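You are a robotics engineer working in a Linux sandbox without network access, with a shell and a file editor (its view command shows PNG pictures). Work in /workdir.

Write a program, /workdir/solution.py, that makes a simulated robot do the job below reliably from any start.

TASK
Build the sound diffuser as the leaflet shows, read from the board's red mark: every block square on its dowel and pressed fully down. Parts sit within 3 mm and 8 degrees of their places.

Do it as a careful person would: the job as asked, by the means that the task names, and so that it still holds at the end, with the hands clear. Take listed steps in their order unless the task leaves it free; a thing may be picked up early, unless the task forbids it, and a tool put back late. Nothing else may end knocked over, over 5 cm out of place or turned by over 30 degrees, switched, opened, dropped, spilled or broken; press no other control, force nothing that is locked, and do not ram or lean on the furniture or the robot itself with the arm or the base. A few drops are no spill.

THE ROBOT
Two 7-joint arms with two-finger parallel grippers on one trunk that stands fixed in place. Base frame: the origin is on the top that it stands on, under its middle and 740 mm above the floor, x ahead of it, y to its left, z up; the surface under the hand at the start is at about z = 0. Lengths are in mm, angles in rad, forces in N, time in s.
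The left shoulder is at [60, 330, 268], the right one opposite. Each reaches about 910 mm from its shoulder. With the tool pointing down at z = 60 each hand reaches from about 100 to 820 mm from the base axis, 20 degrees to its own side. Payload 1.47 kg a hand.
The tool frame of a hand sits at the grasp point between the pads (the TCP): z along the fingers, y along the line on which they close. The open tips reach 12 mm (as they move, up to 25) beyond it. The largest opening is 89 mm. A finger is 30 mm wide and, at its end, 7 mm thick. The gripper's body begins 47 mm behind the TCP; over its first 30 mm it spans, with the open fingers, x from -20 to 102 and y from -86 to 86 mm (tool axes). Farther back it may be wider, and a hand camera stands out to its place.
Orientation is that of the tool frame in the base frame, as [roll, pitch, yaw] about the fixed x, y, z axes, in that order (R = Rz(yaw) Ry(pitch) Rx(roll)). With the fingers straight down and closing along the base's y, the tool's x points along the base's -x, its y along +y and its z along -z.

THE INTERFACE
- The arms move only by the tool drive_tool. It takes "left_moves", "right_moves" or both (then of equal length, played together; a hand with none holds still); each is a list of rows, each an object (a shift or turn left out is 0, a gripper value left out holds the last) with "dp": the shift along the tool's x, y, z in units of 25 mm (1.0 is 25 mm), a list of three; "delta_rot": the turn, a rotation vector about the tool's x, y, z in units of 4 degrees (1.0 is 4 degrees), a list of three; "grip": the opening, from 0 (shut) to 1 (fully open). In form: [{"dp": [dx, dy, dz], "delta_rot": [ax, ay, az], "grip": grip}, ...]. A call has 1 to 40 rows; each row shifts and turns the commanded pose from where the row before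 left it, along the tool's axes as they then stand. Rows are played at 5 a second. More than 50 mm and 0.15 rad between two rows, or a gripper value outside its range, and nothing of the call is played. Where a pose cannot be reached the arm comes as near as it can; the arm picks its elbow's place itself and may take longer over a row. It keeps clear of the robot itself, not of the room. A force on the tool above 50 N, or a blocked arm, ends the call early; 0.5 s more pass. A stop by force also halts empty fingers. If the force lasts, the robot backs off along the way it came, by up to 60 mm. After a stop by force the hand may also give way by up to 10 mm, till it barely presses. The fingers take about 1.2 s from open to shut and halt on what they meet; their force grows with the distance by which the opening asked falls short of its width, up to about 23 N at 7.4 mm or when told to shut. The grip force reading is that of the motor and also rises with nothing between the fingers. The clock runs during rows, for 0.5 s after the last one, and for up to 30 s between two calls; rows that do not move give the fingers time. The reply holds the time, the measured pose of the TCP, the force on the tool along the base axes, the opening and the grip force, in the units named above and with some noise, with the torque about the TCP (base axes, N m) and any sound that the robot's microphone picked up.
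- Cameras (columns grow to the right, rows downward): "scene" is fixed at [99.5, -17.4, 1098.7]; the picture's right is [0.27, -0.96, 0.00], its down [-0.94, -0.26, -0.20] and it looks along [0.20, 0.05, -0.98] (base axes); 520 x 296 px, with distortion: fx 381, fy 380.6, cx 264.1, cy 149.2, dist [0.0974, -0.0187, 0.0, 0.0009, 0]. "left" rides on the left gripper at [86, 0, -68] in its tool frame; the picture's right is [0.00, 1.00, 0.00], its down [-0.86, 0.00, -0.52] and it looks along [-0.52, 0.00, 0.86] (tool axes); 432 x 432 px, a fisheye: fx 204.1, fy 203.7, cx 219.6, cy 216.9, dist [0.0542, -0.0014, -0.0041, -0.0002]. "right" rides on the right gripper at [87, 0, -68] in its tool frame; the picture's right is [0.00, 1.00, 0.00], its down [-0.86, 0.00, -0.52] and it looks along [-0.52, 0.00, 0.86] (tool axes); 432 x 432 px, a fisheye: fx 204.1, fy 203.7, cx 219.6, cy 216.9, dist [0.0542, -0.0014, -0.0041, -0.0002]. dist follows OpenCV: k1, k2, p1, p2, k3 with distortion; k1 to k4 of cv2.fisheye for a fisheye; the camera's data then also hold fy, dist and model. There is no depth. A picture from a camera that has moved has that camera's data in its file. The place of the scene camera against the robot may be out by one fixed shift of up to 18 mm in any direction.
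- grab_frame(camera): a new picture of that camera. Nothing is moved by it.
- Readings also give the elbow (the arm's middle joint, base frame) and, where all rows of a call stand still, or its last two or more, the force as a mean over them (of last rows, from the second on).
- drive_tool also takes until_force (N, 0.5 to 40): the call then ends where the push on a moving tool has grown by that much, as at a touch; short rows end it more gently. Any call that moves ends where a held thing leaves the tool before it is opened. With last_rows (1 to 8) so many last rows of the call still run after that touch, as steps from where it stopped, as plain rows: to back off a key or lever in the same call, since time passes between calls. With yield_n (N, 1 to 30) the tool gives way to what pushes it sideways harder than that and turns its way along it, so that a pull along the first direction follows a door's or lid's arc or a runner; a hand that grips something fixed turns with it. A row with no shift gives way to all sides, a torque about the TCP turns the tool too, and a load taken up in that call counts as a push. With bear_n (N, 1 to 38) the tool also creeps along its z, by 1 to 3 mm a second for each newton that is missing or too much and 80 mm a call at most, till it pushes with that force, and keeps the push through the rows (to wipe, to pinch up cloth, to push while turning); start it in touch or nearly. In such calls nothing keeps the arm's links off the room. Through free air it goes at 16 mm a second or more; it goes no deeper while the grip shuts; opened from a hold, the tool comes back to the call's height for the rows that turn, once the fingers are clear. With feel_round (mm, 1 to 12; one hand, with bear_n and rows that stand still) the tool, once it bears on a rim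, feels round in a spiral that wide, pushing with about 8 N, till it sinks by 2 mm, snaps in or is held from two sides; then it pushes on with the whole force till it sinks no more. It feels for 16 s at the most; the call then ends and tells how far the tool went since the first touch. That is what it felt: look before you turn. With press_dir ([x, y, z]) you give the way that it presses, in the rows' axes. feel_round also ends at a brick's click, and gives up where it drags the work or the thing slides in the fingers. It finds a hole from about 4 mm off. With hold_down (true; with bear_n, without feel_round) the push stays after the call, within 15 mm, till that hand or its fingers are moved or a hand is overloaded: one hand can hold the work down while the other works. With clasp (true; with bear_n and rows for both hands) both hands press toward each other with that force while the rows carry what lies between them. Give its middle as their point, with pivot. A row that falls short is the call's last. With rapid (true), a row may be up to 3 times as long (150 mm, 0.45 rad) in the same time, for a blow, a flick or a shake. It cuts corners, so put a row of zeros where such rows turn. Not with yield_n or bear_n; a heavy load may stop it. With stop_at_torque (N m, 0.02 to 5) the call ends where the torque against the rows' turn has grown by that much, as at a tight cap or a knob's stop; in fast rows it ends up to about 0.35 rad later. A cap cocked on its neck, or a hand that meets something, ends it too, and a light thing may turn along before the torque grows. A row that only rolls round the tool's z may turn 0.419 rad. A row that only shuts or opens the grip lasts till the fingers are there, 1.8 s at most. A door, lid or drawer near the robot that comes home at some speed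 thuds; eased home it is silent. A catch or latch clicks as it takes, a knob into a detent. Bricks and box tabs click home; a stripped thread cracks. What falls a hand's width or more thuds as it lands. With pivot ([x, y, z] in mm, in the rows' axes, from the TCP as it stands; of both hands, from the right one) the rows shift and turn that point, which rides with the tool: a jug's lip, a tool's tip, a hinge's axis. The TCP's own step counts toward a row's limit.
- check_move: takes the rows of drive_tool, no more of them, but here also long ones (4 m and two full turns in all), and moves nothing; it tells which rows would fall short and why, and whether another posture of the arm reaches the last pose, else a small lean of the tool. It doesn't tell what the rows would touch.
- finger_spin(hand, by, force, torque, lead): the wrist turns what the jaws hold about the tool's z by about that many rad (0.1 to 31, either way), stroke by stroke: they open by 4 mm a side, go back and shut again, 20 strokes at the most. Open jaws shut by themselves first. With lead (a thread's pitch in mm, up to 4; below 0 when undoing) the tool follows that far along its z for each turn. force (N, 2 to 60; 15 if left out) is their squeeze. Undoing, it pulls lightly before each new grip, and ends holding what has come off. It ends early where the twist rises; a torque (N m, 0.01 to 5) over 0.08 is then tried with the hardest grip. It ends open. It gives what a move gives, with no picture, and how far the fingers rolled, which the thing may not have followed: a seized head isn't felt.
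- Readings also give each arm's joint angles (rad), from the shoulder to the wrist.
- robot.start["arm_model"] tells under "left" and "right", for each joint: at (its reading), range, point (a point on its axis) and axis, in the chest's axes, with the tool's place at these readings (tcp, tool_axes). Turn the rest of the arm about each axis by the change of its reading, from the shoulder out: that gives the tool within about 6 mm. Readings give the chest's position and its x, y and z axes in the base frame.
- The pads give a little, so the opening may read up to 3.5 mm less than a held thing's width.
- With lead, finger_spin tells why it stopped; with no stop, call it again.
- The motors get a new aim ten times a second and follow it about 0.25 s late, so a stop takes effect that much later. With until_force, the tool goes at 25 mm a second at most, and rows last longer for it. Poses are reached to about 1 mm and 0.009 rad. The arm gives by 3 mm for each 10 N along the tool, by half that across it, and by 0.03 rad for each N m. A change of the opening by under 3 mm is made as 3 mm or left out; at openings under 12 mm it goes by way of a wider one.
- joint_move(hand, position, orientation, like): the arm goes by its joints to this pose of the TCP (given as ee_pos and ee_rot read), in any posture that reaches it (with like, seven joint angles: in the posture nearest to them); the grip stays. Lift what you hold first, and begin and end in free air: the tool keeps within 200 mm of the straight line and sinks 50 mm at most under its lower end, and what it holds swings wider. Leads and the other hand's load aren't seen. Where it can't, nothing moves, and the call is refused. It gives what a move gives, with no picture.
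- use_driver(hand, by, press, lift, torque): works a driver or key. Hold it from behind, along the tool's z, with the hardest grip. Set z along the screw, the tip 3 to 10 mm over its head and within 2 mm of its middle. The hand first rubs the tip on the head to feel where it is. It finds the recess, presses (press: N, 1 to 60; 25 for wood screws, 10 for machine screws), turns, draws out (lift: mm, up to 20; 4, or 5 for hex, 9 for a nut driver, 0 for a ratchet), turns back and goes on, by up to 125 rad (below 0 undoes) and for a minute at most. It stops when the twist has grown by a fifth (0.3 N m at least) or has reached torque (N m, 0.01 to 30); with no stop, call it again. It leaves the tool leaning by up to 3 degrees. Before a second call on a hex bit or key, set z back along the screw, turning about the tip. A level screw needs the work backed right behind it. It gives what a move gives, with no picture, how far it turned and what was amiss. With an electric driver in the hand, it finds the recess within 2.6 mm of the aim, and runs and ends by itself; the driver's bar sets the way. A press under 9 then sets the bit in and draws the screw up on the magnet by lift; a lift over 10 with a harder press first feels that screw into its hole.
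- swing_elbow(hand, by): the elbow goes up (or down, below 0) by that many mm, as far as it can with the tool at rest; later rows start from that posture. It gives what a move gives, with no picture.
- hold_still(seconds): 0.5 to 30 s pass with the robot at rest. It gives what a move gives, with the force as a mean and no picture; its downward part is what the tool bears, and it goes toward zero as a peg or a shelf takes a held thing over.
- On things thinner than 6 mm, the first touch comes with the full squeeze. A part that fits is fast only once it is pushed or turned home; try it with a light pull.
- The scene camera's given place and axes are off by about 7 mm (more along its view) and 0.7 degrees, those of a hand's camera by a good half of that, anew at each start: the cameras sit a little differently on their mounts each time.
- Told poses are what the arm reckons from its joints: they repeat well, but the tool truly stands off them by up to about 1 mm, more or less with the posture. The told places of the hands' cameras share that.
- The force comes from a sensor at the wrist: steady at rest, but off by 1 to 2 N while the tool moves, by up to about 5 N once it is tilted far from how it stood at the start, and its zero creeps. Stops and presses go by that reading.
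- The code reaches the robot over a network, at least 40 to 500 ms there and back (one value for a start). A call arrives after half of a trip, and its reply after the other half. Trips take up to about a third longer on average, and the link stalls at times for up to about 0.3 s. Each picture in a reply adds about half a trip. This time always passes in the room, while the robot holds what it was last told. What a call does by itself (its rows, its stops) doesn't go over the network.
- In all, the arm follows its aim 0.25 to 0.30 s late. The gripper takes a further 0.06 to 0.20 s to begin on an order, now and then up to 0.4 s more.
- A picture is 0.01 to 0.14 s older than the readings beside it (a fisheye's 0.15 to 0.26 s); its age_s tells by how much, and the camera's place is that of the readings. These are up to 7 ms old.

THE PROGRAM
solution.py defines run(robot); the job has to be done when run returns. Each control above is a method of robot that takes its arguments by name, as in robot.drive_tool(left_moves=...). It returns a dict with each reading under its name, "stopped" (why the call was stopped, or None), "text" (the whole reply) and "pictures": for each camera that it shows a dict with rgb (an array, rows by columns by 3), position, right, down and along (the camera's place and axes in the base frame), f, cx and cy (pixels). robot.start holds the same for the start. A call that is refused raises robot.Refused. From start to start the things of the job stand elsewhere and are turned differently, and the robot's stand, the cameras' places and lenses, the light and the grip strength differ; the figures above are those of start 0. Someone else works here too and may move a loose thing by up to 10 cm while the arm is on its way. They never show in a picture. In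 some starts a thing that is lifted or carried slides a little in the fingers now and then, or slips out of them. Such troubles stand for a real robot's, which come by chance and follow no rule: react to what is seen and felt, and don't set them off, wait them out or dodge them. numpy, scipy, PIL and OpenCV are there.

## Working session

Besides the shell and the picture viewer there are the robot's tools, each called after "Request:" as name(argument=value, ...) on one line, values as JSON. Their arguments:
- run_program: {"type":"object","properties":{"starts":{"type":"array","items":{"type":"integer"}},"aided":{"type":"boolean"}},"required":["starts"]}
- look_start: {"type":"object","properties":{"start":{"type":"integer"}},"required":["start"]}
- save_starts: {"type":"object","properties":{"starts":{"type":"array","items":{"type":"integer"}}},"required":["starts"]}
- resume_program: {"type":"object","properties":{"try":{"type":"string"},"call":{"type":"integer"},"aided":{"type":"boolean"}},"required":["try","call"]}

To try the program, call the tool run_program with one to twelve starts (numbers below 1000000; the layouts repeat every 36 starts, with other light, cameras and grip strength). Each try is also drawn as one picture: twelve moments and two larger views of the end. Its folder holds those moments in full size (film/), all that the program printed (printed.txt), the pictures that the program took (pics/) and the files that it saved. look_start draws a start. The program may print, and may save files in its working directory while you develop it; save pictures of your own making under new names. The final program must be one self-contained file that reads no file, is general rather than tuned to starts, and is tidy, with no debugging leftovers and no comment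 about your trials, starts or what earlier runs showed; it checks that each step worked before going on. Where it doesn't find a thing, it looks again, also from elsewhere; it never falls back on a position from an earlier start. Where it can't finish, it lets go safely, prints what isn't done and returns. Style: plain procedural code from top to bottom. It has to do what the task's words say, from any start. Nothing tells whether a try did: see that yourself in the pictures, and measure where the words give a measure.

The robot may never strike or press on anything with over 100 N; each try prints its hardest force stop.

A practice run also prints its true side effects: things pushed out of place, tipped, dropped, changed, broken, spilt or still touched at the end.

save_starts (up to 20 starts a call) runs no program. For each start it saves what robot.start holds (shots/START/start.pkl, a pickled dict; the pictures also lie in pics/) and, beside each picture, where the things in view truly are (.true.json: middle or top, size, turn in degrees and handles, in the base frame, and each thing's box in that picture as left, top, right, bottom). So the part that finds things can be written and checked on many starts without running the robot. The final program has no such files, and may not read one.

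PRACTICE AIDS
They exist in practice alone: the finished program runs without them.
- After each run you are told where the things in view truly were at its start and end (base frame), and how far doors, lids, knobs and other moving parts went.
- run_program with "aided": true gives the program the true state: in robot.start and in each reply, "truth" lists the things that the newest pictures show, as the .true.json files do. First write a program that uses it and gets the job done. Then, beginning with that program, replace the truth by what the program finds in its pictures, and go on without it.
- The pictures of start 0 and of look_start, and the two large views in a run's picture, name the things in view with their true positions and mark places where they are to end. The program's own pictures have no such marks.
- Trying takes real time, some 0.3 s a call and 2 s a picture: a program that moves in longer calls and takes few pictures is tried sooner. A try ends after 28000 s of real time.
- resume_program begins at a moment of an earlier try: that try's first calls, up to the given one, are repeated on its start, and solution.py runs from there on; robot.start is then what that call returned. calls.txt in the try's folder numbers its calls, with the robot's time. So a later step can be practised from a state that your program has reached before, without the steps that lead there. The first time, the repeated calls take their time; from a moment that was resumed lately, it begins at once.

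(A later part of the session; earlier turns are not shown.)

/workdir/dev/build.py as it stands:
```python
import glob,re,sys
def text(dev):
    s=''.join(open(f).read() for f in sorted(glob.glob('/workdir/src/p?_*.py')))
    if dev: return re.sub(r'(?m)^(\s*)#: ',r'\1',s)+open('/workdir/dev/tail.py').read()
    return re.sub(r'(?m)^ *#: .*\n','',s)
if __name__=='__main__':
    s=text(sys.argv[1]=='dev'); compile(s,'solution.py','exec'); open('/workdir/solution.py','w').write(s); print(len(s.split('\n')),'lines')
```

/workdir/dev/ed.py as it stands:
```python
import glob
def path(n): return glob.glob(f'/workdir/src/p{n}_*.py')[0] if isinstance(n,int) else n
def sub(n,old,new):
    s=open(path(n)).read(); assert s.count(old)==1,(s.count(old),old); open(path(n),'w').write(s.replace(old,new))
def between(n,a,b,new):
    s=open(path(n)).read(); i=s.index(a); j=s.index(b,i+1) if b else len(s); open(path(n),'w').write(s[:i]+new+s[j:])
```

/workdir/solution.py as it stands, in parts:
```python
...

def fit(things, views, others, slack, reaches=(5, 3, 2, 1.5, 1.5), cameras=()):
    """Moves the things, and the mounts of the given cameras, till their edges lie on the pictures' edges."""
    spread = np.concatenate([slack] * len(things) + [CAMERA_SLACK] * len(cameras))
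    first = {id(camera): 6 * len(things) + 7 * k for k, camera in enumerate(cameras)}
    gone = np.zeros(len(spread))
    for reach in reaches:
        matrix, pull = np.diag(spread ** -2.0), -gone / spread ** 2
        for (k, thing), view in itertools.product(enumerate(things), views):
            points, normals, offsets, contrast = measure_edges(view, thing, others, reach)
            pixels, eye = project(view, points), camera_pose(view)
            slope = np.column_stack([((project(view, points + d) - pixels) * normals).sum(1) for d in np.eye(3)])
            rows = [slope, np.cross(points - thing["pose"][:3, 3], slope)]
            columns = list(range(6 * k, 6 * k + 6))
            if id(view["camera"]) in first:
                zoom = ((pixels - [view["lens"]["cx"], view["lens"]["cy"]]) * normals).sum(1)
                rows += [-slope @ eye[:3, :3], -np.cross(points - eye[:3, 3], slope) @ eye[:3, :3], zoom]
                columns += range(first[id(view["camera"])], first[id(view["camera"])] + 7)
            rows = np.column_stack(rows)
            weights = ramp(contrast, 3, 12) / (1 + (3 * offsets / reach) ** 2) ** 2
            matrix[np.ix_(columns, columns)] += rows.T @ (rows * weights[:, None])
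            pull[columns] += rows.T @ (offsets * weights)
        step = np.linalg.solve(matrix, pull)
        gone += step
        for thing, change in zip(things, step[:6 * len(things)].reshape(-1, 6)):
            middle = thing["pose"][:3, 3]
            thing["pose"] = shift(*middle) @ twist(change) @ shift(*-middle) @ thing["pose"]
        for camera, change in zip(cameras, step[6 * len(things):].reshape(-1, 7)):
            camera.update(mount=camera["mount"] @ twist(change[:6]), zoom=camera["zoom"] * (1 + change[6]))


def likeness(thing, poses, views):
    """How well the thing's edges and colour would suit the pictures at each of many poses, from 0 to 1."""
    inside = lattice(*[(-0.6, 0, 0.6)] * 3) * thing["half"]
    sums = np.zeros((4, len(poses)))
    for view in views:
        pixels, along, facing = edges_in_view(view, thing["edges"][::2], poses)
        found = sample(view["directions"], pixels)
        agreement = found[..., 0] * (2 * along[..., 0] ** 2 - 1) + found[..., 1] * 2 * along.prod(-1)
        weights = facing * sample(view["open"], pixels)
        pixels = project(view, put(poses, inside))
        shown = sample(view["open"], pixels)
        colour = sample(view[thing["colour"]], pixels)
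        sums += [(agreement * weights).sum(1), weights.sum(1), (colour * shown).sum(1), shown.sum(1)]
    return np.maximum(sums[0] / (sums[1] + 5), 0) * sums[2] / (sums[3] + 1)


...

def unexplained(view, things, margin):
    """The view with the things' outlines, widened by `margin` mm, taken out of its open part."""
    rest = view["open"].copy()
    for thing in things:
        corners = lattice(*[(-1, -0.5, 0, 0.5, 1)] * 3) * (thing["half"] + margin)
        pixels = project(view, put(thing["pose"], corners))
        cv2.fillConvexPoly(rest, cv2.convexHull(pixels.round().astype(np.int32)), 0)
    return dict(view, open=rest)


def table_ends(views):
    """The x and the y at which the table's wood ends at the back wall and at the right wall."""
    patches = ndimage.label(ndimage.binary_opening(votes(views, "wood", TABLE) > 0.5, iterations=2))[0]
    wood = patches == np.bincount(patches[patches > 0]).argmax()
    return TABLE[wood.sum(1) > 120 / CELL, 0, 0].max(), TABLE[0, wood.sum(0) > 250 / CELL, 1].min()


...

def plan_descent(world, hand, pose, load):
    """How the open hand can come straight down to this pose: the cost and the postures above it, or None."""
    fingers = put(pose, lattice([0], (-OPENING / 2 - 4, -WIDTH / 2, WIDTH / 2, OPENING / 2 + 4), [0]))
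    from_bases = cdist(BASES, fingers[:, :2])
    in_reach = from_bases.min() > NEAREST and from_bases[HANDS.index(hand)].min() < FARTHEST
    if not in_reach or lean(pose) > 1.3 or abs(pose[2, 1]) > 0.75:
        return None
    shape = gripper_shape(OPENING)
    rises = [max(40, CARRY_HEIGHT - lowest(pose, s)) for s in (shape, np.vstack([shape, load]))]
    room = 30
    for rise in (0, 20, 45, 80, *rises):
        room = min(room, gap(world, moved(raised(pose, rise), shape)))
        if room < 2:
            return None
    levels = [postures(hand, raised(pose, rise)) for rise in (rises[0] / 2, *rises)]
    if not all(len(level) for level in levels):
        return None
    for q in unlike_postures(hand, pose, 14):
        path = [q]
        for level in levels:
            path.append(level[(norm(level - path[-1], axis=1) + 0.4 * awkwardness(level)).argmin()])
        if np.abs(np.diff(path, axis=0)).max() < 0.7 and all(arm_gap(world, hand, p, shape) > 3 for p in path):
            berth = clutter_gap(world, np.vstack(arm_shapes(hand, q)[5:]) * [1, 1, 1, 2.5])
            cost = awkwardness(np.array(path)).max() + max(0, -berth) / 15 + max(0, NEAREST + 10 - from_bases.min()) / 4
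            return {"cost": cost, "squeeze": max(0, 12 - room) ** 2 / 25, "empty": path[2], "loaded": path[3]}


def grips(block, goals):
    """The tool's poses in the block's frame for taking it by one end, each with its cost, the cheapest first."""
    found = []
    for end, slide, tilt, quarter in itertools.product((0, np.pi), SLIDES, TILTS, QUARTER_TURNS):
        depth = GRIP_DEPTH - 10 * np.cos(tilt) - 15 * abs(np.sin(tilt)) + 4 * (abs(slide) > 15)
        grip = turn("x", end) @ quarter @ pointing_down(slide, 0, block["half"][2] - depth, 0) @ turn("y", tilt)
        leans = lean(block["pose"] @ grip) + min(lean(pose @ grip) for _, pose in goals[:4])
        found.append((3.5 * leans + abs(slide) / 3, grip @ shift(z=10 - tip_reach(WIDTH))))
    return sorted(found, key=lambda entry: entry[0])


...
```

```bash
cd /workdir/dev; cat > /tmp/e7.py <<'E'
from ed import *
import re
def rename(n,a,b,old,new):
    s=open(path(n)).read(); i=s.index(a); j=s.index(b,i)
    body=re.sub(r'""".*?"""|\b%s\b'%old,lambda m:new if m[0]==old else m[0],s[i:j],flags=re.S)
    open(path(n),'w').write(s[:i]+body+s[j:])
rename(4,"def fit(","def likeness(","things","models")
rename(5,"def unexplained(","def table_ends(","things","known")
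sub(5,"with the things' outlines","with the known things' outlines")
rename(6,"def plan_descent(","def grips(","rise","height")
rename(6,"def plan_descent(","def grips(","rises","heights")
E
PYTHONPATH=. python3 /tmp/e7.py; cd ..; python3 dev/build.py final; awk 'length>120{print FILENAME": "FNR": "length}' solution.py; cp -r src /tmp/src_bak_e
```

```text
1512 lines
```

Request:
run_program(starts=[1008,1011,1014,1017,1020,1023,1026,1029,1032,1035,1038,1041])

```text
start 1008: the program ran to its end; ended at 1035 s after 613 calls; force stops 0; side effects: none; picture: runs/024_start1008/film.png
truly, at the start (base frame, mm): dowel board middle [331.0, 82.0, 16.0], turned -84.0 degrees; beige block middle [439.0, 353.0, 15.0], turned 44.0 degrees; beige block middle [494.0, 15.0, 15.0], turned 16.0 degrees; beige block middle [169.0, 303.0, 15.0], turned -36.0 degrees; beige block middle [288.0, -99.0, 15.0], turned -153.0 degrees; beige block middle [167.0, -156.0, 15.0], turned 56.0 degrees; teal block middle [89.0, 97.0, 28.0], turned 2.0 degrees; teal block middle [345.0, -238.0, 28.0], turned -167.0 degrees; teal block middle [299.0, 453.0, 28.0], turned 77.0 degrees; teal block middle [316.0, 380.0, 28.0], turned 79.0 degrees; teal block middle [469.0, 250.0, 28.0], turned -61.0 degrees; brown block middle [508.0, -273.0, 40.0], turned -7.0 degrees; brown block middle [389.0, -91.0, 40.0], turned 141.0 degrees; brown block middle [358.0, 254.0, 40.0], turned 16.0 degrees; brown block middle [429.0, -276.0, 40.0], turned 54.0 degrees; brown block middle [480.0, -124.0, 40.0], turned -123.0 degrees
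truly, at the end (base frame, mm): dowel board middle [331.0, 83.0, 16.0], turned -84.0 degrees; beige block middle [362.0, 9.0, 36.0], turned 6.0 degrees; beige block middle [309.0, 157.0, 36.0], turned 96.0 degrees; beige block middle [283.0, 39.0, 36.0], turned -174.0 degrees; teal block middle [325.0, 6.0, 49.0], turned -84.0 degrees; teal block middle [396.0, 51.0, 49.0], turned -175.0 degrees; teal block middle [275.0, 115.0, 49.0], turned 6.0 degrees; teal block middle [317.0, 81.0, 49.0], turned 6.0 degrees; teal block middle [347.0, 161.0, 49.0], turned -84.0 degrees; brown block middle [287.0, 2.0, 61.0], turned 6.0 degrees; brown block middle [313.0, 119.0, 61.0], turned -174.0 degrees; brown block middle [385.0, 165.0, 61.0], turned 6.0 degrees; brown block middle [279.0, 77.0, 61.0], turned 96.0 degrees; brown block middle [358.0, 47.0, 61.0], turned -174.0 degrees; grey block middle [271.0, 153.0, 74.0], turned 96.0 degrees; grey block middle [351.0, 123.0, 74.0], turned 96.0 degrees
The diffuser is built: each block is pressed home on its dowel.

start 1011: the program ran to its end; ended at 1068 s after 622 calls; force stops 0; side effects: none; picture: runs/024_start1011/film.png
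truly, at the start (base frame, mm): dowel board middle [266.0, -14.0, 16.0], turned 0.0 degrees; beige block middle [569.0, 249.0, 15.0], turned 76.0 degrees; beige block middle [492.0, -163.0, 15.0], turned -156.0 degrees; beige block middle [446.0, 186.0, 15.0], turned -91.0 degrees; beige block middle [435.0, -240.0, 15.0], turned 94.0 degrees; beige block middle [247.0, -174.0, 15.0], turned -161.0 degrees; teal block middle [80.0, 236.0, 28.0], turned -89.0 degrees; teal block middle [382.0, -162.0, 28.0], turned 155.0 degrees; teal block middle [147.0, 144.0, 28.0], turned -40.0 degrees; teal block middle [302.0, 295.0, 28.0], turned 169.0 degrees; teal block middle [295.0, 167.0, 28.0], turned 114.0 degrees; brown block middle [608.0, -333.0, 40.0], turned 144.0 degrees; brown block middle [393.0, 301.0, 40.0], turned -90.0 degrees; brown block middle [473.0, -329.0, 40.0], turned 83.0 degrees; brown block middle [288.0, -425.0, 40.0], turned -60.0 degrees; brown block middle [253.0, -266.0, 40.0], turned -169.0 degrees
truly, at the end (base frame, mm): dowel board middle [266.0, -14.0, 16.0], turned 0.0 degrees; beige block middle [228.0, 48.0, 36.0], turned 0.0 degrees; beige block middle [190.0, -28.0, 36.0], turned -180.0 degrees; beige block middle [342.0, 10.0, 36.0], turned 90.0 degrees; beige block middle [304.0, -66.0, 36.0], turned 180.0 degrees; teal block middle [342.0, -28.0, 49.0], turned 0.0 degrees; teal block middle [266.0, -28.0, 49.0], turned 180.0 degrees; teal block middle [190.0, 10.0, 49.0], turned 1.0 degrees; teal block middle [228.0, -66.0, 49.0], turned 90.0 degrees; brown block middle [342.0, -66.0, 61.0], turned 180.0 degrees; brown block middle [266.0, -66.0, 61.0], turned -90.0 degrees; brown block middle [304.0, 10.0, 61.0], turned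 -180.0 degrees; brown block middle [190.0, 48.0, 61.0], turned 90.0 degrees; brown block middle [228.0, -28.0, 61.0], turned -180.0 degrees; grey block middle [304.0, -28.0, 74.0], turned 180.0 degrees; grey block middle [266.0, 48.0, 74.0], turned -180.0 degrees
The diffuser is built: each block is pressed home on its dowel.

start 1014: the program ran to its end; ended at 984 s after 600 calls; force stops 0; side effects: none; picture: runs/024_start1014/film.png
truly, at the start (base frame, mm): dowel board middle [289.0, -336.0, 16.0], turned 3.0 degrees; beige block middle [406.0, -32.0, 15.0], turned 33.0 degrees; beige block middle [349.0, -486.0, 15.0], turned 137.0 degrees; beige block middle [141.0, 44.0, 15.0], turned -68.0 degrees; beige block middle [204.0, -560.0, 15.0], turned 131.0 degrees; beige block middle [429.0, -519.0, 15.0], turned -38.0 degrees; teal block middle [335.0, -166.0, 28.0], turned 35.0 degrees; teal block middle [476.0, -589.0, 28.0], turned -56.0 degrees; teal block middle [295.0, -102.0, 28.0], turned 106.0 degrees; teal block middle [307.0, -21.0, 28.0], turned 165.0 degrees; teal block middle [151.0, -134.0, 28.0], turned -118.0 degrees; brown block middle [395.0, -740.0, 40.0], turned -38.0 degrees; brown block middle [476.0, -279.0, 40.0], turned -92.0 degrees; brown block middle [493.0, -444.0, 40.0], turned -128.0 degrees; brown block middle [456.0, -359.0, 40.0], turned -18.0 degrees; brown block middle [88.0, -552.0, 40.0], turned 41.0 degrees
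truly, at the end (base frame, mm): dowel board middle [289.0, -335.0, 16.0], turned 3.0 degrees; beige block middle [288.0, -311.0, 36.0], turned 3.0 degrees; beige block middle [330.0, -386.0, 36.0], turned -177.0 degrees; beige block middle [249.0, -275.0, 36.0], turned -87.0 degrees; beige block middle [214.0, -353.0, 36.0], turned -178.0 degrees; beige block middle [364.0, -308.0, 36.0], turned 3.0 degrees; teal block middle [324.0, -272.0, 49.0], turned 3.0 degrees; teal block middle [254.0, -389.0, 49.0], turned 3.0 degrees; teal block middle [290.0, -349.0, 49.0], turned 92.0 degrees; teal block middle [366.0, -346.0, 49.0], turned 93.0 degrees; teal block middle [212.0, -315.0, 49.0], turned 93.0 degrees; brown block middle [368.0, -384.0, 61.0], turned 2.0 degrees; brown block middle [292.0, -387.0, 61.0], turned -87.0 degrees; brown block middle [326.0, -310.0, 61.0], turned -88.0 degrees; brown block middle [252.0, -351.0, 61.0], turned 2.0 degrees; brown block middle [211.0, -277.0, 61.0], turned 93.0 degrees
The diffuser is built: each block is pressed home on its dowel.

start 1017: the program ran to its end; ended at 1497 s after 778 calls; force stops 0; side effects: none; picture: runs/024_start1017/film.png
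truly, at the start (base frame, mm): dowel board middle [381.0, 35.0, 16.0], turned -107.0 degrees; beige block middle [521.0, 356.0, 15.0], turned 3.0 degrees; beige block middle [247.0, -229.0, 15.0], turned 70.0 degrees; beige block middle [462.0, 300.0, 15.0], turned 169.0 degrees; beige block middle [449.0, -249.0, 15.0], turned -35.0 degrees; beige block middle [108.0, 11.0, 15.0], turned -86.0 degrees; teal block middle [316.0, 267.0, 28.0], turned -127.0 degrees; teal block middle [558.0, -259.0, 28.0], turned 179.0 degrees; teal block middle [428.0, 445.0, 28.0], turned -41.0 degrees; teal block middle [202.0, 228.0, 28.0], turned -165.0 degrees; teal block middle [392.0, 345.0, 28.0], turned 150.0 degrees; brown block middle [213.0, 32.0, 40.0], turned -126.0 degrees; brown block middle [173.0, 100.0, 40.0], turned -135.0 degrees; brown block middle [442.0, -156.0, 40.0], turned -157.0 degrees; brown block middle [377.0, -187.0, 40.0], turned 171.0 degrees; brown block middle [383.0, -329.0, 40.0], turned -39.0 degrees
truly, at the end (base frame, mm): dowel board middle [379.0, 35.0, 16.0], turned -108.0 degrees; beige block middle [402.0, 28.0, 36.0], turned -17.0 degrees; beige block middle [450.0, 53.0, 36.0], turned 72.0 degrees; beige block middle [389.0, 112.0, 36.0], turned 162.0 degrees; beige block middle [379.0, -44.0, 36.0], turned -107.0 degrees; beige block middle [318.0, 15.0, 36.0], turned -108.0 degrees; teal block middle [427.0, -20.0, 49.0], turned -107.0 degrees; teal block middle [366.0, 40.0, 49.0], turned -107.0 degrees; teal block middle [341.0, 87.0, 49.0], turned -108.0 degrees; teal block middle [343.0, -33.0, 49.0], turned 162.0 degrees; teal block middle [425.0, 101.0, 49.0], turned 73.0 degrees; brown block middle [391.0, -8.0,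 61.0], turned -108.0 degrees; brown block middle [461.0, 89.0, 61.0], turned 162.0 degrees; brown block middle [377.0, 76.0, 61.0], turned -107.0 degrees; brown block middle [330.0, 51.0, 61.0], turned 162.0 degrees; brown block middle [307.0, -21.0, 61.0], turned -18.0 degrees
Setback: the right hand stopped on its way up
Setback: there is no free way for the brown block
Setback: the right hand stopped on its way up
The diffuser is built: each block is pressed home on its dowel.

start 1020: the program ran to its end; ended at 1163 s after 716 calls; force stops 0; side effects: none; picture: runs/024_start1020/film.png
truly, at the start (base frame, mm): dowel board middle [391.0, 65.0, 16.0], turned -176.0 degrees; beige block middle [229.0, 250.0, 15.0], turned 27.0 degrees; beige block middle [335.0, -230.0, 15.0], turned 73.0 degrees; beige block middle [311.0, 430.0, 15.0], turned -132.0 degrees; beige block middle [523.0, -210.0, 15.0], turned 35.0 degrees; beige block middle [334.0, -297.0, 15.0], turned 18.0 degrees; teal block middle [196.0, 421.0, 28.0], turned -23.0 degrees; teal block middle [267.0, -214.0, 28.0], turned -159.0 degrees; teal block middle [78.0, 213.0, 28.0], turned 24.0 degrees; teal block middle [203.0, 123.0, 28.0], turned 88.0 degrees; teal block middle [126.0, -10.0, 28.0], turned 170.0 degrees; brown block middle [292.0, -126.0, 40.0], turned 12.0 degrees; brown block middle [483.0, 308.0, 40.0], turned -62.0 degrees; brown block middle [195.0, -151.0, 40.0], turned -57.0 degrees; brown block middle [228.0, -288.0, 40.0], turned 169.0 degrees; brown block middle [235.0, 43.0, 40.0], turned 2.0 degrees
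truly, at the end (base frame, mm): dowel board middle [391.0, 65.0, 16.0], turned -176.0 degrees; beige block middle [317.0, 35.0, 36.0], turned 4.0 degrees; beige block middle [393.0, 41.0, 36.0], turned 95.0 degrees; beige block middle [349.0, 114.0, 36.0], turned 94.0 degrees; beige block middle [434.0, 6.0, 36.0], turned 95.0 degrees; teal block middle [390.0, 79.0, 49.0], turned -86.0 degrees; teal block middle [425.0, 119.0, 49.0], turned -86.0 degrees; teal block middle [358.0, 0.0, 49.0], turned 5.0 degrees; teal block middle [314.0, 73.0, 49.0], turned 94.0 degrees; brown block middle [428.0, 82.0, 61.0], turned 4.0 degrees; brown block middle [387.0, 116.0, 61.0], turned -86.0 degrees; brown block middle [355.0, 38.0, 61.0], turned 4.0 degrees; brown block middle [311.0, 111.0, 61.0], turned -176.0 degrees; brown block middle [472.0, 9.0, 61.0], turned 4.0 degrees; grey block middle [463.0, 122.0, 74.0], turned -175.0 degrees; grey block middle [352.0, 76.0, 74.0], turned 4.0 degrees
Setback: the left hand stopped on its way up
The diffuser is built: each block is pressed home on its dowel.

start 1023: the program ran to its end; ended at 1038 s after 641 calls; force stops 0; side effects: none; picture: runs/024_start1023/film.png
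truly, at the start (base frame, mm): dowel board middle [342.0, 104.0, 16.0], turned -89.0 degrees; beige block middle [485.0, 160.0, 15.0], turned -45.0 degrees; beige block middle [153.0, -132.0, 15.0], turned 73.0 degrees; beige block middle [285.0, 428.0, 15.0], turned -51.0 degrees; beige block middle [244.0, -266.0, 15.0], turned 111.0 degrees; beige block middle [401.0, -179.0, 15.0], turned 104.0 degrees; teal block middle [357.0, 406.0, 28.0], turned 143.0 degrees; teal block middle [249.0, -164.0, 28.0], turned -100.0 degrees; teal block middle [439.0, 474.0, 28.0], turned -26.0 degrees; teal block middle [281.0, 329.0, 28.0], turned -107.0 degrees; teal block middle [375.0, 509.0, 28.0], turned 6.0 degrees; brown block middle [334.0, -225.0, 40.0], turned 113.0 degrees; brown block middle [466.0, 309.0, 40.0], turned -113.0 degrees; brown block middle [351.0, -291.0, 40.0], turned 105.0 degrees; brown block middle [244.0, -54.0, 40.0], turned -176.0 degrees; brown block middle [406.0, -61.0, 40.0], turned 64.0 degrees
truly, at the end (base frame, mm): dowel board middle [342.0, 103.0, 16.0], turned -89.0 degrees; beige block middle [327.0, 179.0, 36.0], turned -89.0 degrees; beige block middle [367.0, 28.0, 36.0], turned -89.0 degrees; beige block middle [366.0, 104.0, 36.0], turned -179.0 degrees; beige block middle [290.0, 65.0, 36.0], turned 91.0 degrees; teal block middle [365.0, 180.0, 49.0], turned 91.0 degrees; teal block middle [328.0, 103.0, 49.0], turned -89.0 degrees; teal block middle [289.0, 141.0, 49.0], turned -89.0 degrees; teal block middle [329.0, 27.0, 49.0], turned -179.0 degrees; teal block middle [404.0, 66.0, 49.0], turned -89.0 degrees; brown block middle [366.0, 66.0, 61.0], turned -179.0 degrees; brown block middle [327.0, 141.0, 61.0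], turned -179.0 degrees; brown block middle [291.0, 27.0, 61.0], turned -179.0 degrees; brown block middle [290.0, 103.0, 61.0], turned -179.0 degrees; brown block middle [403.0, 180.0, 61.0], turned 90.0 degrees; grey block middle [405.0, 28.0, 74.0], turned 1.0 degrees
Setback: the teal block isn't where it was
The diffuser is built: each block is pressed home on its dowel.

start 1026: the program ran to its end; ended at 1174 s after 592 calls; force stops 0; side effects: none; picture: runs/024_start1026/film.png
truly, at the start (base frame, mm): dowel board middle [343.0, -40.0, 16.0], turned -90.0 degrees; beige block middle [545.0, 227.0, 15.0], turned 19.0 degrees; beige block middle [288.0, -250.0, 15.0], turned 151.0 degrees; beige block middle [281.0, 317.0, 15.0], turned 135.0 degrees; beige block middle [128.0, -174.0, 15.0], turned -7.0 degrees; beige block middle [397.0, -339.0, 15.0], turned 83.0 degrees; teal block middle [254.0, 155.0, 28.0], turned -106.0 degrees; teal block middle [467.0, -342.0, 28.0], turned -60.0 degrees; teal block middle [177.0, 200.0, 28.0], turned -57.0 degrees; teal block middle [434.0, 170.0, 28.0], turned -36.0 degrees; teal block middle [190.0, 81.0, 28.0], turned 17.0 degrees; brown block middle [179.0, -52.0, 40.0], turned 47.0 degrees; brown block middle [497.0, 107.0, 40.0], turned -10.0 degrees; brown block middle [410.0, -226.0, 40.0], turned 94.0 degrees; brown block middle [251.0, -415.0, 40.0], turned -161.0 degrees; brown block middle [205.0, -215.0, 40.0], turned -55.0 degrees
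truly, at the end (base frame, mm): dowel board middle [343.0, -40.0, 16.0], turned -90.0 degrees; beige block middle [367.0, -40.0, 36.0], turned -90.0 degrees; beige block middle [367.0, -116.0, 36.0], turned -180.0 degrees; beige block middle [291.0, -78.0, 36.0], turned 90.0 degrees; teal block middle [367.0, 36.0, 49.0], turned -90.0 degrees; teal block middle [329.0, -40.0, 49.0], turned 0.0 degrees; teal block middle [329.0, -116.0, 49.0], turned -90.0 degrees; teal block middle [405.0, -78.0, 49.0], turned -90.0 degrees; teal block middle [291.0, -2.0, 49.0], turned 0.0 degrees; brown block middle [329.0, -2.0, 61.0], turned 90.0 degrees; brown block middle [405.0, 36.0, 61.0], turned 1.0 degrees; brown block middle [367.0, -78.0, 61.0], turned 90.0 degrees; brown block middle [291.0, -40.0, 61.0], turned -90.0 degrees; brown block middle [291.0, -116.0, 61.0], turned -90.0 degrees; grey block middle [291.0, 36.0, 74.0], turned -180.0 degrees; grey block middle [405.0, -116.0, 74.0], turned 0.0 degrees
The diffuser is built: each block is pressed home on its dowel.

start 1029: the program ran to its end; ended at 1256 s after 656 calls; force stops 0; side effects: none; picture: runs/024_start1029/film.png
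truly, at the start (base frame, mm): dowel board middle [218.0, -145.0, 16.0], turned 0.0 degrees; beige block middle [241.0, 62.0, 15.0], turned -37.0 degrees; beige block middle [459.0, -271.0, 15.0], turned -98.0 degrees; beige block middle [145.0, 260.0, 15.0], turned -78.0 degrees; beige block middle [322.0, -569.0, 15.0], turned -46.0 degrees; beige block middle [258.0, -352.0, 15.0], turned -66.0 degrees; teal block middle [427.0, 86.0, 28.0], turned 95.0 degrees; teal block middle [181.0, -309.0, 28.0], turned 162.0 degrees; teal block middle [333.0, 123.0, 28.0], turned 50.0 degrees; teal block middle [462.0, 172.0, 28.0], turned -81.0 degrees; teal block middle [580.0, 167.0, 28.0], turned -168.0 degrees; brown block middle [533.0, -372.0, 40.0], turned -127.0 degrees; brown block middle [85.0, 63.0, 40.0], turned -112.0 degrees; brown block middle [87.0, -481.0, 40.0], turned 132.0 degrees; brown block middle [398.0, -184.0, 40.0], turned -17.0 degrees; brown block middle [447.0, -424.0, 40.0], turned 144.0 degrees
truly, at the end (base frame, mm): dowel board middle [218.0, -145.0, 16.0], turned 0.0 degrees; beige block middle [180.0, -82.0, 36.0], turned 0.0 degrees; beige block middle [255.0, -197.0, 36.0], turned -90.0 degrees; beige block middle [142.0, -158.0, 36.0], turned 0.0 degrees; beige block middle [218.0, -121.0, 36.0], turned -1.0 degrees; beige block middle [294.0, -121.0, 36.0], turned -180.0 degrees; teal block middle [256.0, -83.0, 49.0], turned 90.0 degrees; teal block middle [179.0, -196.0, 49.0], turned -90.0 degrees; teal block middle [218.0, -159.0, 49.0], turned 0.0 degrees; teal block middle [294.0, -159.0, 49.0], turned -91.0 degrees; teal block middle [142.0, -120.0, 49.0], turned 90.0 degrees; brown block middle [142.0, -82.0, 61.0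], turned 0.0 degrees; brown block middle [293.0, -197.0, 61.0], turned 180.0 degrees; brown block middle [217.0, -197.0, 61.0], turned 180.0 degrees; brown block middle [180.0, -158.0, 61.0], turned 0.0 degrees; brown block middle [256.0, -121.0, 61.0], turned 180.0 degrees
The diffuser is built: each block is pressed home on its dowel.

start 1032: the program ran to its end; ended at 1198 s after 646 calls; force stops 0; side effects: none; picture: runs/024_start1032/film.png
truly, at the start (base frame, mm): dowel board middle [343.0, 60.0, 16.0], turned -90.0 degrees; beige block middle [407.0, 347.0, 15.0], turned 15.0 degrees; beige block middle [395.0, -313.0, 15.0], turned -125.0 degrees; beige block middle [429.0, 462.0, 15.0], turned 126.0 degrees; beige block middle [125.0, -205.0, 15.0], turned 1.0 degrees; beige block middle [185.0, -33.0, 15.0], turned -89.0 degrees; teal block middle [305.0, 245.0, 28.0], turned -164.0 degrees; teal block middle [202.0, -345.0, 28.0], turned 14.0 degrees; teal block middle [295.0, 337.0, 28.0], turned 75.0 degrees; teal block middle [479.0, 299.0, 28.0], turned 162.0 degrees; teal block middle [553.0, 367.0, 28.0], turned 53.0 degrees; brown block middle [190.0, -145.0, 40.0], turned 155.0 degrees; brown block middle [137.0, 149.0, 40.0], turned -58.0 degrees; brown block middle [388.0, -110.0, 40.0], turned -147.0 degrees; brown block middle [288.0, -250.0, 40.0], turned 67.0 degrees; brown block middle [167.0, 49.0, 40.0], turned 97.0 degrees
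truly, at the end (base frame, mm): dowel board middle [343.0, 60.0, 16.0], turned -90.0 degrees; beige block middle [405.0, 98.0, 36.0], turned 0.0 degrees; beige block middle [367.0, 60.0, 36.0], turned -90.0 degrees; beige block middle [329.0, 136.0, 36.0], turned 90.0 degrees; beige block middle [367.0, -16.0, 36.0], turned 0.0 degrees; beige block middle [291.0, 22.0, 36.0], turned -90.0 degrees; teal block middle [367.0, 136.0, 49.0], turned 180.0 degrees; teal block middle [329.0, -16.0, 49.0], turned 0.0 degrees; teal block middle [291.0, 98.0, 49.0], turned 0.0 degrees; teal block middle [329.0, 60.0, 49.0], turned 90.0 degrees; teal block middle [405.0, 22.0, 49.0], turned 0.0 degrees; brown block middle [329.0, 98.0, 61.0], turned -180.0 degrees; brown block middle [291.0, -16.0, 61.0], turned 0.0 degrees; brown block middle [405.0, 136.0, 61.0], turned -90.0 degrees; brown block middle [367.0, 22.0, 61.0], turned 90.0 degrees; brown block middle [291.0, 60.0, 61.0], turned 90.0 degrees
The diffuser is built: each block is pressed home on its dowel.

start 1035: the program ran to its end; ended at 1598 s after 958 calls; force stops 0; side effects: none; picture: runs/024_start1035/film.png
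truly, at the start (base frame, mm): dowel board middle [345.0, -40.0, 16.0], turned -86.0 degrees; beige block middle [487.0, -140.0, 15.0], turned -160.0 degrees; beige block middle [398.0, -441.0, 15.0], turned -148.0 degrees; beige block middle [294.0, 253.0, 15.0], turned 86.0 degrees; beige block middle [392.0, -364.0, 15.0], turned 164.0 degrees; beige block middle [162.0, -329.0, 15.0], turned -44.0 degrees; teal block middle [443.0, 274.0, 28.0], turned -95.0 degrees; teal block middle [182.0, -151.0, 28.0], turned 26.0 degrees; teal block middle [245.0, 368.0, 28.0], turned 19.0 degrees; teal block middle [397.0, 353.0, 28.0], turned 180.0 degrees; teal block middle [214.0, 255.0, 28.0], turned 105.0 degrees; brown block middle [353.0, -250.0, 40.0], turned 171.0 degrees; brown block middle [384.0, 202.0, 40.0], turned -97.0 degrees; brown block middle [477.0, -238.0, 40.0], turned 81.0 degrees; brown block middle [148.0, 2.0, 40.0], turned -60.0 degrees; brown block middle [179.0, -70.0, 40.0], turned -58.0 degrees
truly, at the end (base frame, mm): dowel board middle [344.0, -40.0, 16.0], turned -86.0 degrees; beige block middle [324.0, 35.0, 36.0], turned -86.0 degrees; beige block middle [374.0, -114.0, 36.0], turned 5.0 degrees; beige block middle [295.0, -82.0, 36.0], turned 95.0 degrees; teal block middle [362.0, 37.0, 49.0], turned -86.0 degrees; teal block middle [289.0, -6.0, 49.0], turned 4.0 degrees; teal block middle [336.0, -117.0, 49.0], turned -85.0 degrees; teal block middle [409.0, -73.0, 49.0], turned 94.0 degrees; teal block middle [330.0, -41.0, 49.0], turned 95.0 degrees; brown block middle [371.0, -76.0, 61.0], turned -176.0 degrees; brown block middle [400.0, 40.0, 61.0], turned -85.0 degrees; brown block middle [298.0, -120.0, 61.0],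 turned 95.0 degrees; brown block middle [327.0, -3.0, 61.0], turned 5.0 degrees; brown block middle [292.0, -44.0, 61.0], turned -86.0 degrees; grey block middle [333.0, -79.0, 74.0], turned 4.0 degrees; grey block middle [287.0, 32.0, 74.0], turned 95.0 degrees
Setback: the beige block didn't reach the table
Setback: the beige block didn't reach the table
Setback: the beige block didn't reach the table
Setback: the beige block didn't reach the table
Setback: the right arm stopped on its way: stopped (right hand): the held thing left the tool; the commanded pose is now the measured one
Setback: the right arm stopped on its way: stopped (right hand): the held thing left the tool; the commanded pose is now the measured one
Setback: the grey block didn't reach the table
The diffuser is built: each block is pressed home on its dowel.

start 1038: the program ran to its end; ended at 1838 s after 1079 calls; force stops 0; side effects: none; picture: runs/024_start1038/film.png
truly, at the start (base frame, mm): dowel board middle [385.0, -441.0, 16.0], turned 110.0 degrees; beige block middle [274.0, -131.0, 15.0], turned -12.0 degrees; beige block middle [465.0, -620.0, 15.0], turned 127.0 degrees; beige block middle [179.0, -273.0, 15.0], turned 122.0 degrees; beige block middle [85.0, -762.0, 15.0], turned -118.0 degrees; beige block middle [183.0, -422.0, 15.0], turned 171.0 degrees; teal block middle [333.0, -89.0, 28.0], turned 172.0 degrees; teal block middle [335.0, -655.0, 28.0], turned -174.0 degrees; teal block middle [504.0, -92.0, 28.0], turned -103.0 degrees; teal block middle [503.0, -173.0, 28.0], turned 14.0 degrees; teal block middle [198.0, -545.0, 28.0], turned -34.0 degrees; brown block middle [196.0, -717.0, 40.0], turned -72.0 degrees; brown block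 middle [259.0, -41.0, 40.0], turned -163.0 degrees; brown block middle [403.0, -687.0, 40.0], turned 19.0 degrees; brown block middle [116.0, -491.0, 40.0], turned 102.0 degrees; brown block middle [414.0, -753.0, 40.0], turned 36.0 degrees
truly, at the end (base frame, mm): dowel board middle [385.0, -441.0, 16.0], turned 110.0 degrees; beige block middle [362.0, -449.0, 36.0], turned -161.0 degrees; beige block middle [423.0, -508.0, 36.0], turned 110.0 degrees; beige block middle [337.0, -377.0, 36.0], turned 109.0 degrees; beige block middle [339.0, -497.0, 36.0], turned -71.0 degrees; beige block middle [421.0, -388.0, 36.0], turned -160.0 degrees; teal block middle [314.0, -426.0, 49.0], turned 110.0 degrees; teal block middle [387.0, -521.0, 49.0], turned -161.0 degrees; teal block middle [398.0, -436.0, 49.0], turned -160.0 degrees; teal block middle [372.0, -365.0, 49.0], turned 20.0 degrees; teal block middle [446.0, -459.0, 49.0], turned 19.0 degrees; brown block middle [411.0, -472.0, 61.0], turned 19.0 degrees; brown block middle [349.0, -413.0, 61.0], turned 109.0 degrees; brown block middle [352.0, -533.0, 61.0], turned 20.0 degrees; brown block middle [408.0, -352.0, 61.0], turned -161.0 degrees; brown block middle [434.0, -423.0, 61.0], turned 109.0 degrees
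Setback: the beige block isn't where it was
Setback: the right arm stopped on its way: stopped (right hand): the held thing left the tool; the commanded pose is now the measured one
Setback: the right arm stopped on its way: stopped (right hand): the held thing left the tool; the commanded pose is now the measured one
Setback: the right hand stopped on its way up
Setback: the right arm stopped on its way: stopped (right hand): the held thing left the tool; the commanded pose is now the measured one
Setback: the right arm stopped on its way: stopped (right hand): the held thing left the tool; the commanded pose is now the measured one
The diffuser is built: each block is pressed home on its dowel.

start 1041: the program ran to its end; ended at 1137 s after 695 calls; force stops 0; side effects: none; picture: runs/024_start1041/film.png
truly, at the start (base frame, mm): dowel board middle [343.0, 60.0, 16.0], turned -90.0 degrees; beige block middle [338.0, 463.0, 15.0], turned 176.0 degrees; beige block middle [323.0, -186.0, 15.0], turned -107.0 degrees; beige block middle [189.0, 178.0, 15.0], turned -146.0 degrees; beige block middle [389.0, -352.0, 15.0], turned -115.0 degrees; beige block middle [369.0, -279.0, 15.0], turned -123.0 degrees; teal block middle [312.0, 307.0, 28.0], turned -91.0 degrees; teal block middle [182.0, -308.0, 28.0], turned -14.0 degrees; teal block middle [458.0, 244.0, 28.0], turned -49.0 degrees; teal block middle [230.0, 372.0, 28.0], turned 121.0 degrees; teal block middle [218.0, 454.0, 28.0], turned -93.0 degrees; brown block middle [455.0, -217.0, 40.0], turned 124.0 degrees; brown block middle [386.0, 386.0, 40.0], turned -54.0 degrees; brown block middle [160.0, -51.0, 40.0], turned 47.0 degrees; brown block middle [192.0,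 41.0, 40.0], turned 26.0 degrees; brown block middle [339.0, -115.0, 40.0], turned 92.0 degrees
truly, at the end (base frame, mm): dowel board middle [343.0, 60.0, 16.0], turned -90.0 degrees; beige block middle [367.0, -16.0, 36.0], turned 180.0 degrees; beige block middle [291.0, 22.0, 36.0], turned -90.0 degrees; teal block middle [291.0, 98.0, 49.0], turned -90.0 degrees; teal block middle [329.0, 60.0, 49.0], turned 0.0 degrees; teal block middle [367.0, 136.0, 49.0], turned -90.0 degrees; teal block middle [405.0, 22.0, 49.0], turned 90.0 degrees; teal block middle [329.0, -16.0, 49.0], turned 180.0 degrees; brown block middle [291.0, -16.0, 61.0], turned -180.0 degrees; brown block middle [367.0, 22.0, 61.0], turned -90.0 degrees; brown block middle [329.0, 98.0, 61.0], turned 90.0 degrees; brown block middle [291.0, 60.0, 61.0], turned 0.0 degrees; brown block middle [405.0, 136.0, 61.0], turned 90.0 degrees; grey block middle [291.0, 136.0, 74.0], turned 180.0 degrees; grey block middle [405.0, -16.0, 74.0], turned 90.0 degrees; grey block middle [405.0, 60.0, 74.0], turned -90.0 degrees
Setback: the beige block isn't where it was
Setback: the left hand stopped on its way up
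The diffuser is built: each block is pressed home on its dowel.
```

```bash
cd /workdir; ls runs/024_start1035; head -c 600 runs/024_start1035/calls.txt; grep -lE "leant|blocked" runs/024*/calls.txt; cat > dev/ends.py <<'E'
import cv2,glob,sys,json,numpy as np
T=[]
for d in sorted(glob.glob('/workdir/runs/%s_*'%sys.argv[1])):
    f=sorted(glob.glob(d+'/pics/*.png'),key=lambda s:int(s.split('/')[-1].split('_')[0]))
    a=cv2.imread([x for x in f if 'scene' not in x][-1])[40:290,95:345]
    a=cv2.resize(a,(320,320),interpolation=cv2.INTER_CUBIC); cv2.putText(a,d[-4:],(5,20),0,0.7,(255,255,255),2); T.append(a)
while len(T)%4: T.append(T[0]*0)
cv2.imwrite('/workdir/v/a.png',np.vstack([np.hstack(T[i:i+4]) for i in range(0,len(T),4)]))
E
python3 dev/ends.py 024
```

```text
calls.txt
film
film.png
pics
printed.txt
solution.py
1 1.1 s hold_still
2 1.1 s grab_frame
3 2.2 s hold_still
4 2.4 s grab_frame
5 4.0 s hold_still
6 7.6 s joint_move
7 9.8 s joint_move
8 10.9 s hold_still
9 10.9 s grab_frame
10 12.6 s joint_move
11 13.6 s hold_still
12 13.7 s grab_frame
13 15.9 s joint_move
14 17.0 s hold_still
15 17.1 s grab_frame
16 19.8 s joint_move
17 20.9 s hold_still
18 20.9 s grab_frame
19 23.3 s joint_move
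20 24.3 s hold_still
21 24.4 s grab_frame
22 27.9 s joint_move
23 31.2 s joint_move
24 32.3 s hold_still
25 32.4 s grab_frame
26 34.7 s joint_move
27 35.8 s hold_still
28 35.8 s grab_frame
29 38.6 s joint_move
30 39.6
```

View /workdir/v/a.png

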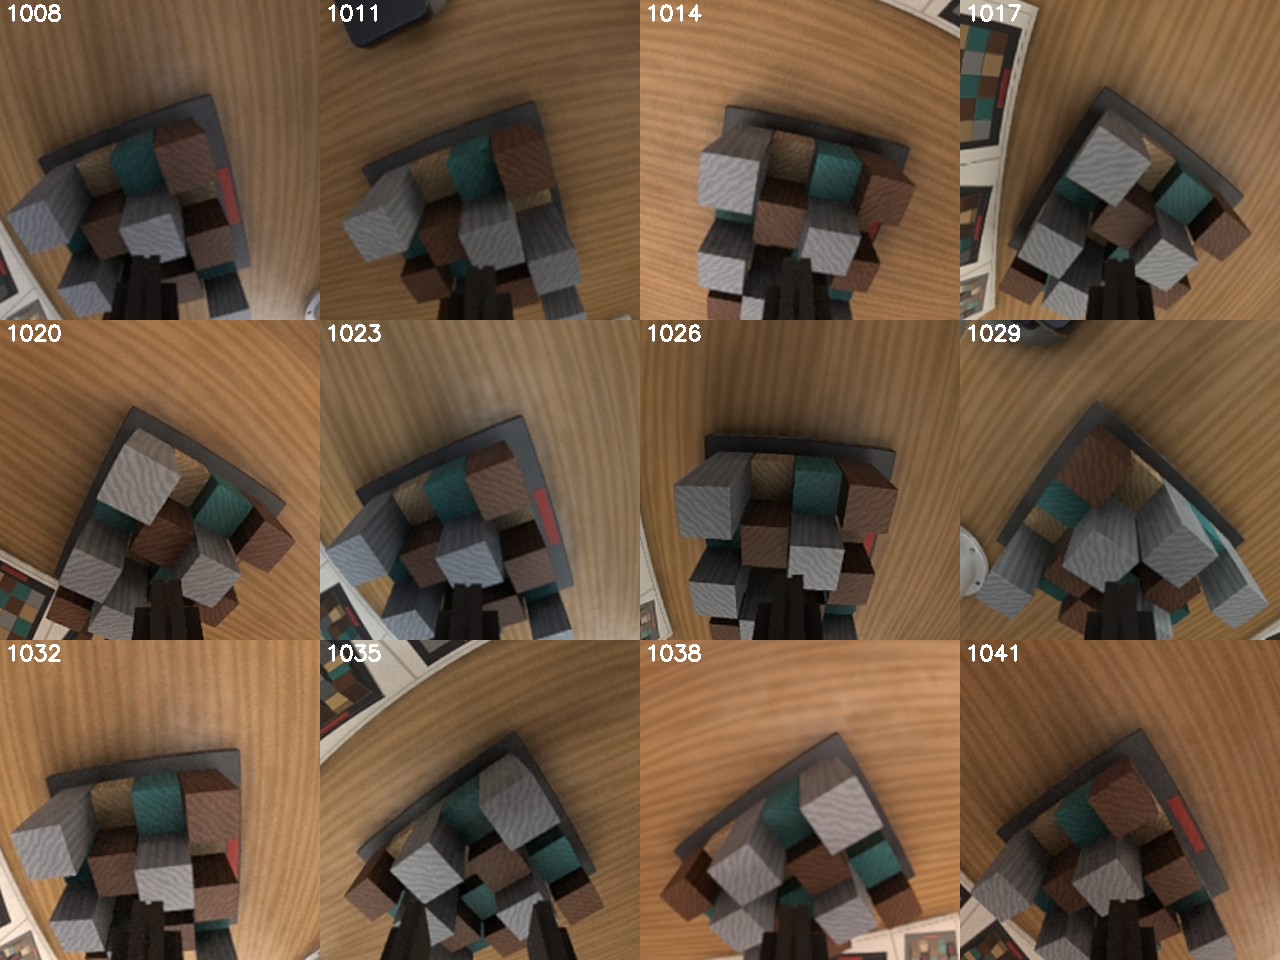

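```bash
cd /workdir; cp solution.py /tmp/solution_024.py; python3 dev/build.py dev
```

```text
1599 lines
```

Request:
run_program(starts=[1035,1038,1017], aided=true)

```text
start 1035: the program ran to its end; ended at 1496 s after 906 calls; force stops 0; side effects: none; picture: runs/025_start1035/film.png
truly, at the start (base frame, mm): dowel board middle [345.0, -40.0, 16.0], turned -86.0 degrees; beige block middle [487.0, -140.0, 15.0], turned -160.0 degrees; beige block middle [398.0, -441.0, 15.0], turned -148.0 degrees; beige block middle [294.0, 253.0, 15.0], turned 86.0 degrees; beige block middle [392.0, -364.0, 15.0], turned 164.0 degrees; beige block middle [162.0, -329.0, 15.0], turned -44.0 degrees; teal block middle [443.0, 274.0, 28.0], turned -95.0 degrees; teal block middle [182.0, -151.0, 28.0], turned 26.0 degrees; teal block middle [245.0, 368.0, 28.0], turned 19.0 degrees; teal block middle [397.0, 353.0, 28.0], turned 180.0 degrees; teal block middle [214.0, 255.0, 28.0], turned 105.0 degrees; brown block middle [353.0, -250.0, 40.0], turned 171.0 degrees; brown block middle [384.0, 202.0, 40.0], turned -97.0 degrees; brown block middle [477.0, -238.0, 40.0], turned 81.0 degrees; brown block middle [148.0, 2.0, 40.0], turned -60.0 degrees; brown block middle [179.0, -70.0, 40.0], turned -58.0 degrees
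truly, at the end (base frame, mm): dowel board middle [345.0, -40.0, 16.0], turned -86.0 degrees; beige block middle [325.0, 35.0, 36.0], turned -86.0 degrees; beige block middle [374.0, -114.0, 36.0], turned 4.0 degrees; beige block middle [368.0, -38.0, 36.0], turned -175.0 degrees; beige block middle [296.0, -82.0, 36.0], turned 95.0 degrees; teal block middle [363.0, 38.0, 49.0], turned -85.0 degrees; teal block middle [290.0, -6.0, 49.0], turned 4.0 degrees; teal block middle [331.0, -41.0, 49.0], turned -85.0 degrees; teal block middle [409.0, -73.0, 49.0], turned 95.0 degrees; teal block middle [336.0, -117.0, 49.0], turned 94.0 degrees; brown block middle [371.0, -76.0, 61.0], turned -175.0 degrees; brown block middle [299.0, -120.0, 61.0], turned -175.0 degrees; brown block middle [401.0, 40.0, 61.0], turned 95.0 degrees; brown block middle [328.0, -3.0, 61.0], turned -85.0 degrees; brown block middle [293.0, -44.0, 61.0], turned -85.0 degrees; grey block middle [406.0, -35.0, 74.0], turned 94.0 degrees
[162] Setback: the beige block didn't reach the table
[361] Setback: the left hand stopped on its way up
[555] Setback: the teal block didn't reach the table
[906] The diffuser is built: each block is pressed home on its dowel.
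clock 1496 real 1216

start 1038: the program ran to its end; ended at 1114 s after 666 calls; force stops 0; side effects: none; picture: runs/025_start1038/film.png
truly, at the start (base frame, mm): dowel board middle [385.0, -441.0, 16.0], turned 110.0 degrees; beige block middle [274.0, -131.0, 15.0], turned -12.0 degrees; beige block middle [465.0, -620.0, 15.0], turned 127.0 degrees; beige block middle [179.0, -273.0, 15.0], turned 122.0 degrees; beige block middle [85.0, -762.0, 15.0], turned -118.0 degrees; beige block middle [183.0, -422.0, 15.0], turned 171.0 degrees; teal block middle [333.0, -89.0, 28.0], turned 172.0 degrees; teal block middle [335.0, -655.0, 28.0], turned -174.0 degrees; teal block middle [504.0, -92.0, 28.0], turned -103.0 degrees; teal block middle [503.0, -173.0, 28.0], turned 14.0 degrees; teal block middle [198.0, -545.0, 28.0], turned -34.0 degrees; brown block middle [196.0, -717.0, 40.0], turned -72.0 degrees; brown block middle [259.0, -41.0, 40.0], turned -163.0 degrees; brown block middle [403.0, -687.0, 40.0], turned 19.0 degrees; brown block middle [116.0, -491.0, 40.0], turned 102.0 degrees; brown block middle [414.0, -753.0, 40.0], turned 36.0 degrees
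truly, at the end (base frame, mm): dowel board middle [384.0, -441.0, 16.0], turned 109.0 degrees; beige block middle [362.0, -449.0, 36.0], turned -161.0 degrees; beige block middle [423.0, -508.0, 36.0], turned 110.0 degrees; beige block middle [336.0, -377.0, 36.0], turned 109.0 degrees; beige block middle [338.0, -497.0, 36.0], turned -71.0 degrees; beige block middle [421.0, -387.0, 36.0], turned -161.0 degrees; teal block middle [372.0, -364.0, 49.0], turned 110.0 degrees; teal block middle [387.0, -520.0, 49.0], turned -160.0 degrees; teal block middle [313.0, -425.0, 49.0], turned -160.0 degrees; teal block middle [397.0, -436.0, 49.0], turned 20.0 degrees; teal block middle [446.0, -459.0, 49.0], turned 20.0 degrees; brown block middle [410.0, -472.0, 61.0], turned -70.0 degrees; brown block middle [349.0, -413.0, 61.0], turned -161.0 degrees; brown block middle [351.0, -533.0, 61.0], turned 20.0 degrees; brown block middle [408.0, -352.0, 61.0], turned -161.0 degrees; brown block middle [433.0, -423.0, 61.0], turned 109.0 degrees
[87] Setback: the beige block isn't where it was
[666] The diffuser is built: each block is pressed home on its dowel.
clock 1114 real 858

start 1017: the program ran to its end; ended at 1167 s after 614 calls; force stops 0; side effects: none; picture: runs/025_start1017/film.png
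truly, at the start (base frame, mm): dowel board middle [381.0, 35.0, 16.0], turned -107.0 degrees; beige block middle [521.0, 356.0, 15.0], turned 3.0 degrees; beige block middle [247.0, -229.0, 15.0], turned 70.0 degrees; beige block middle [462.0, 300.0, 15.0], turned 169.0 degrees; beige block middle [449.0, -249.0, 15.0], turned -35.0 degrees; beige block middle [108.0, 11.0, 15.0], turned -86.0 degrees; teal block middle [316.0, 267.0, 28.0], turned -127.0 degrees; teal block middle [558.0, -259.0, 28.0], turned 179.0 degrees; teal block middle [428.0, 445.0, 28.0], turned -41.0 degrees; teal block middle [202.0, 228.0, 28.0], turned -165.0 degrees; teal block middle [392.0, 345.0, 28.0], turned 150.0 degrees; brown block middle [213.0, 32.0, 40.0], turned -126.0 degrees; brown block middle [173.0, 100.0, 40.0], turned -135.0 degrees; brown block middle [442.0, -156.0, 40.0], turned -157.0 degrees; brown block middle [377.0, -187.0, 40.0], turned 171.0 degrees; brown block middle [383.0, -329.0, 40.0], turned -39.0 degrees
truly, at the end (base frame, mm): dowel board middle [381.0, 35.0, 16.0], turned -107.0 degrees; beige block middle [404.0, 28.0, 36.0], turned -17.0 degrees; beige block middle [451.0, 53.0, 36.0], turned 73.0 degrees; beige block middle [390.0, 112.0, 36.0], turned 162.0 degrees; beige block middle [381.0, -44.0, 36.0], turned -107.0 degrees; beige block middle [320.0, 15.0, 36.0], turned -107.0 degrees; teal block middle [428.0, -19.0, 49.0], turned -108.0 degrees; teal block middle [367.0, 40.0, 49.0], turned -108.0 degrees; teal block middle [342.0, 87.0, 49.0], turned -107.0 degrees; teal block middle [345.0, -33.0, 49.0], turned 163.0 degrees; teal block middle [426.0, 101.0, 49.0], turned 73.0 degrees; brown block middle [308.0, -21.0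, 61.0], turned -107.0 degrees; brown block middle [463.0, 89.0, 61.0], turned 162.0 degrees; brown block middle [379.0, 76.0, 61.0], turned -107.0 degrees; brown block middle [331.0, 51.0, 61.0], turned 163.0 degrees; brown block middle [392.0, -8.0, 61.0], turned -17.0 degrees
[614] The diffuser is built: each block is pressed home on its dowel.
clock 1167 real 874
```

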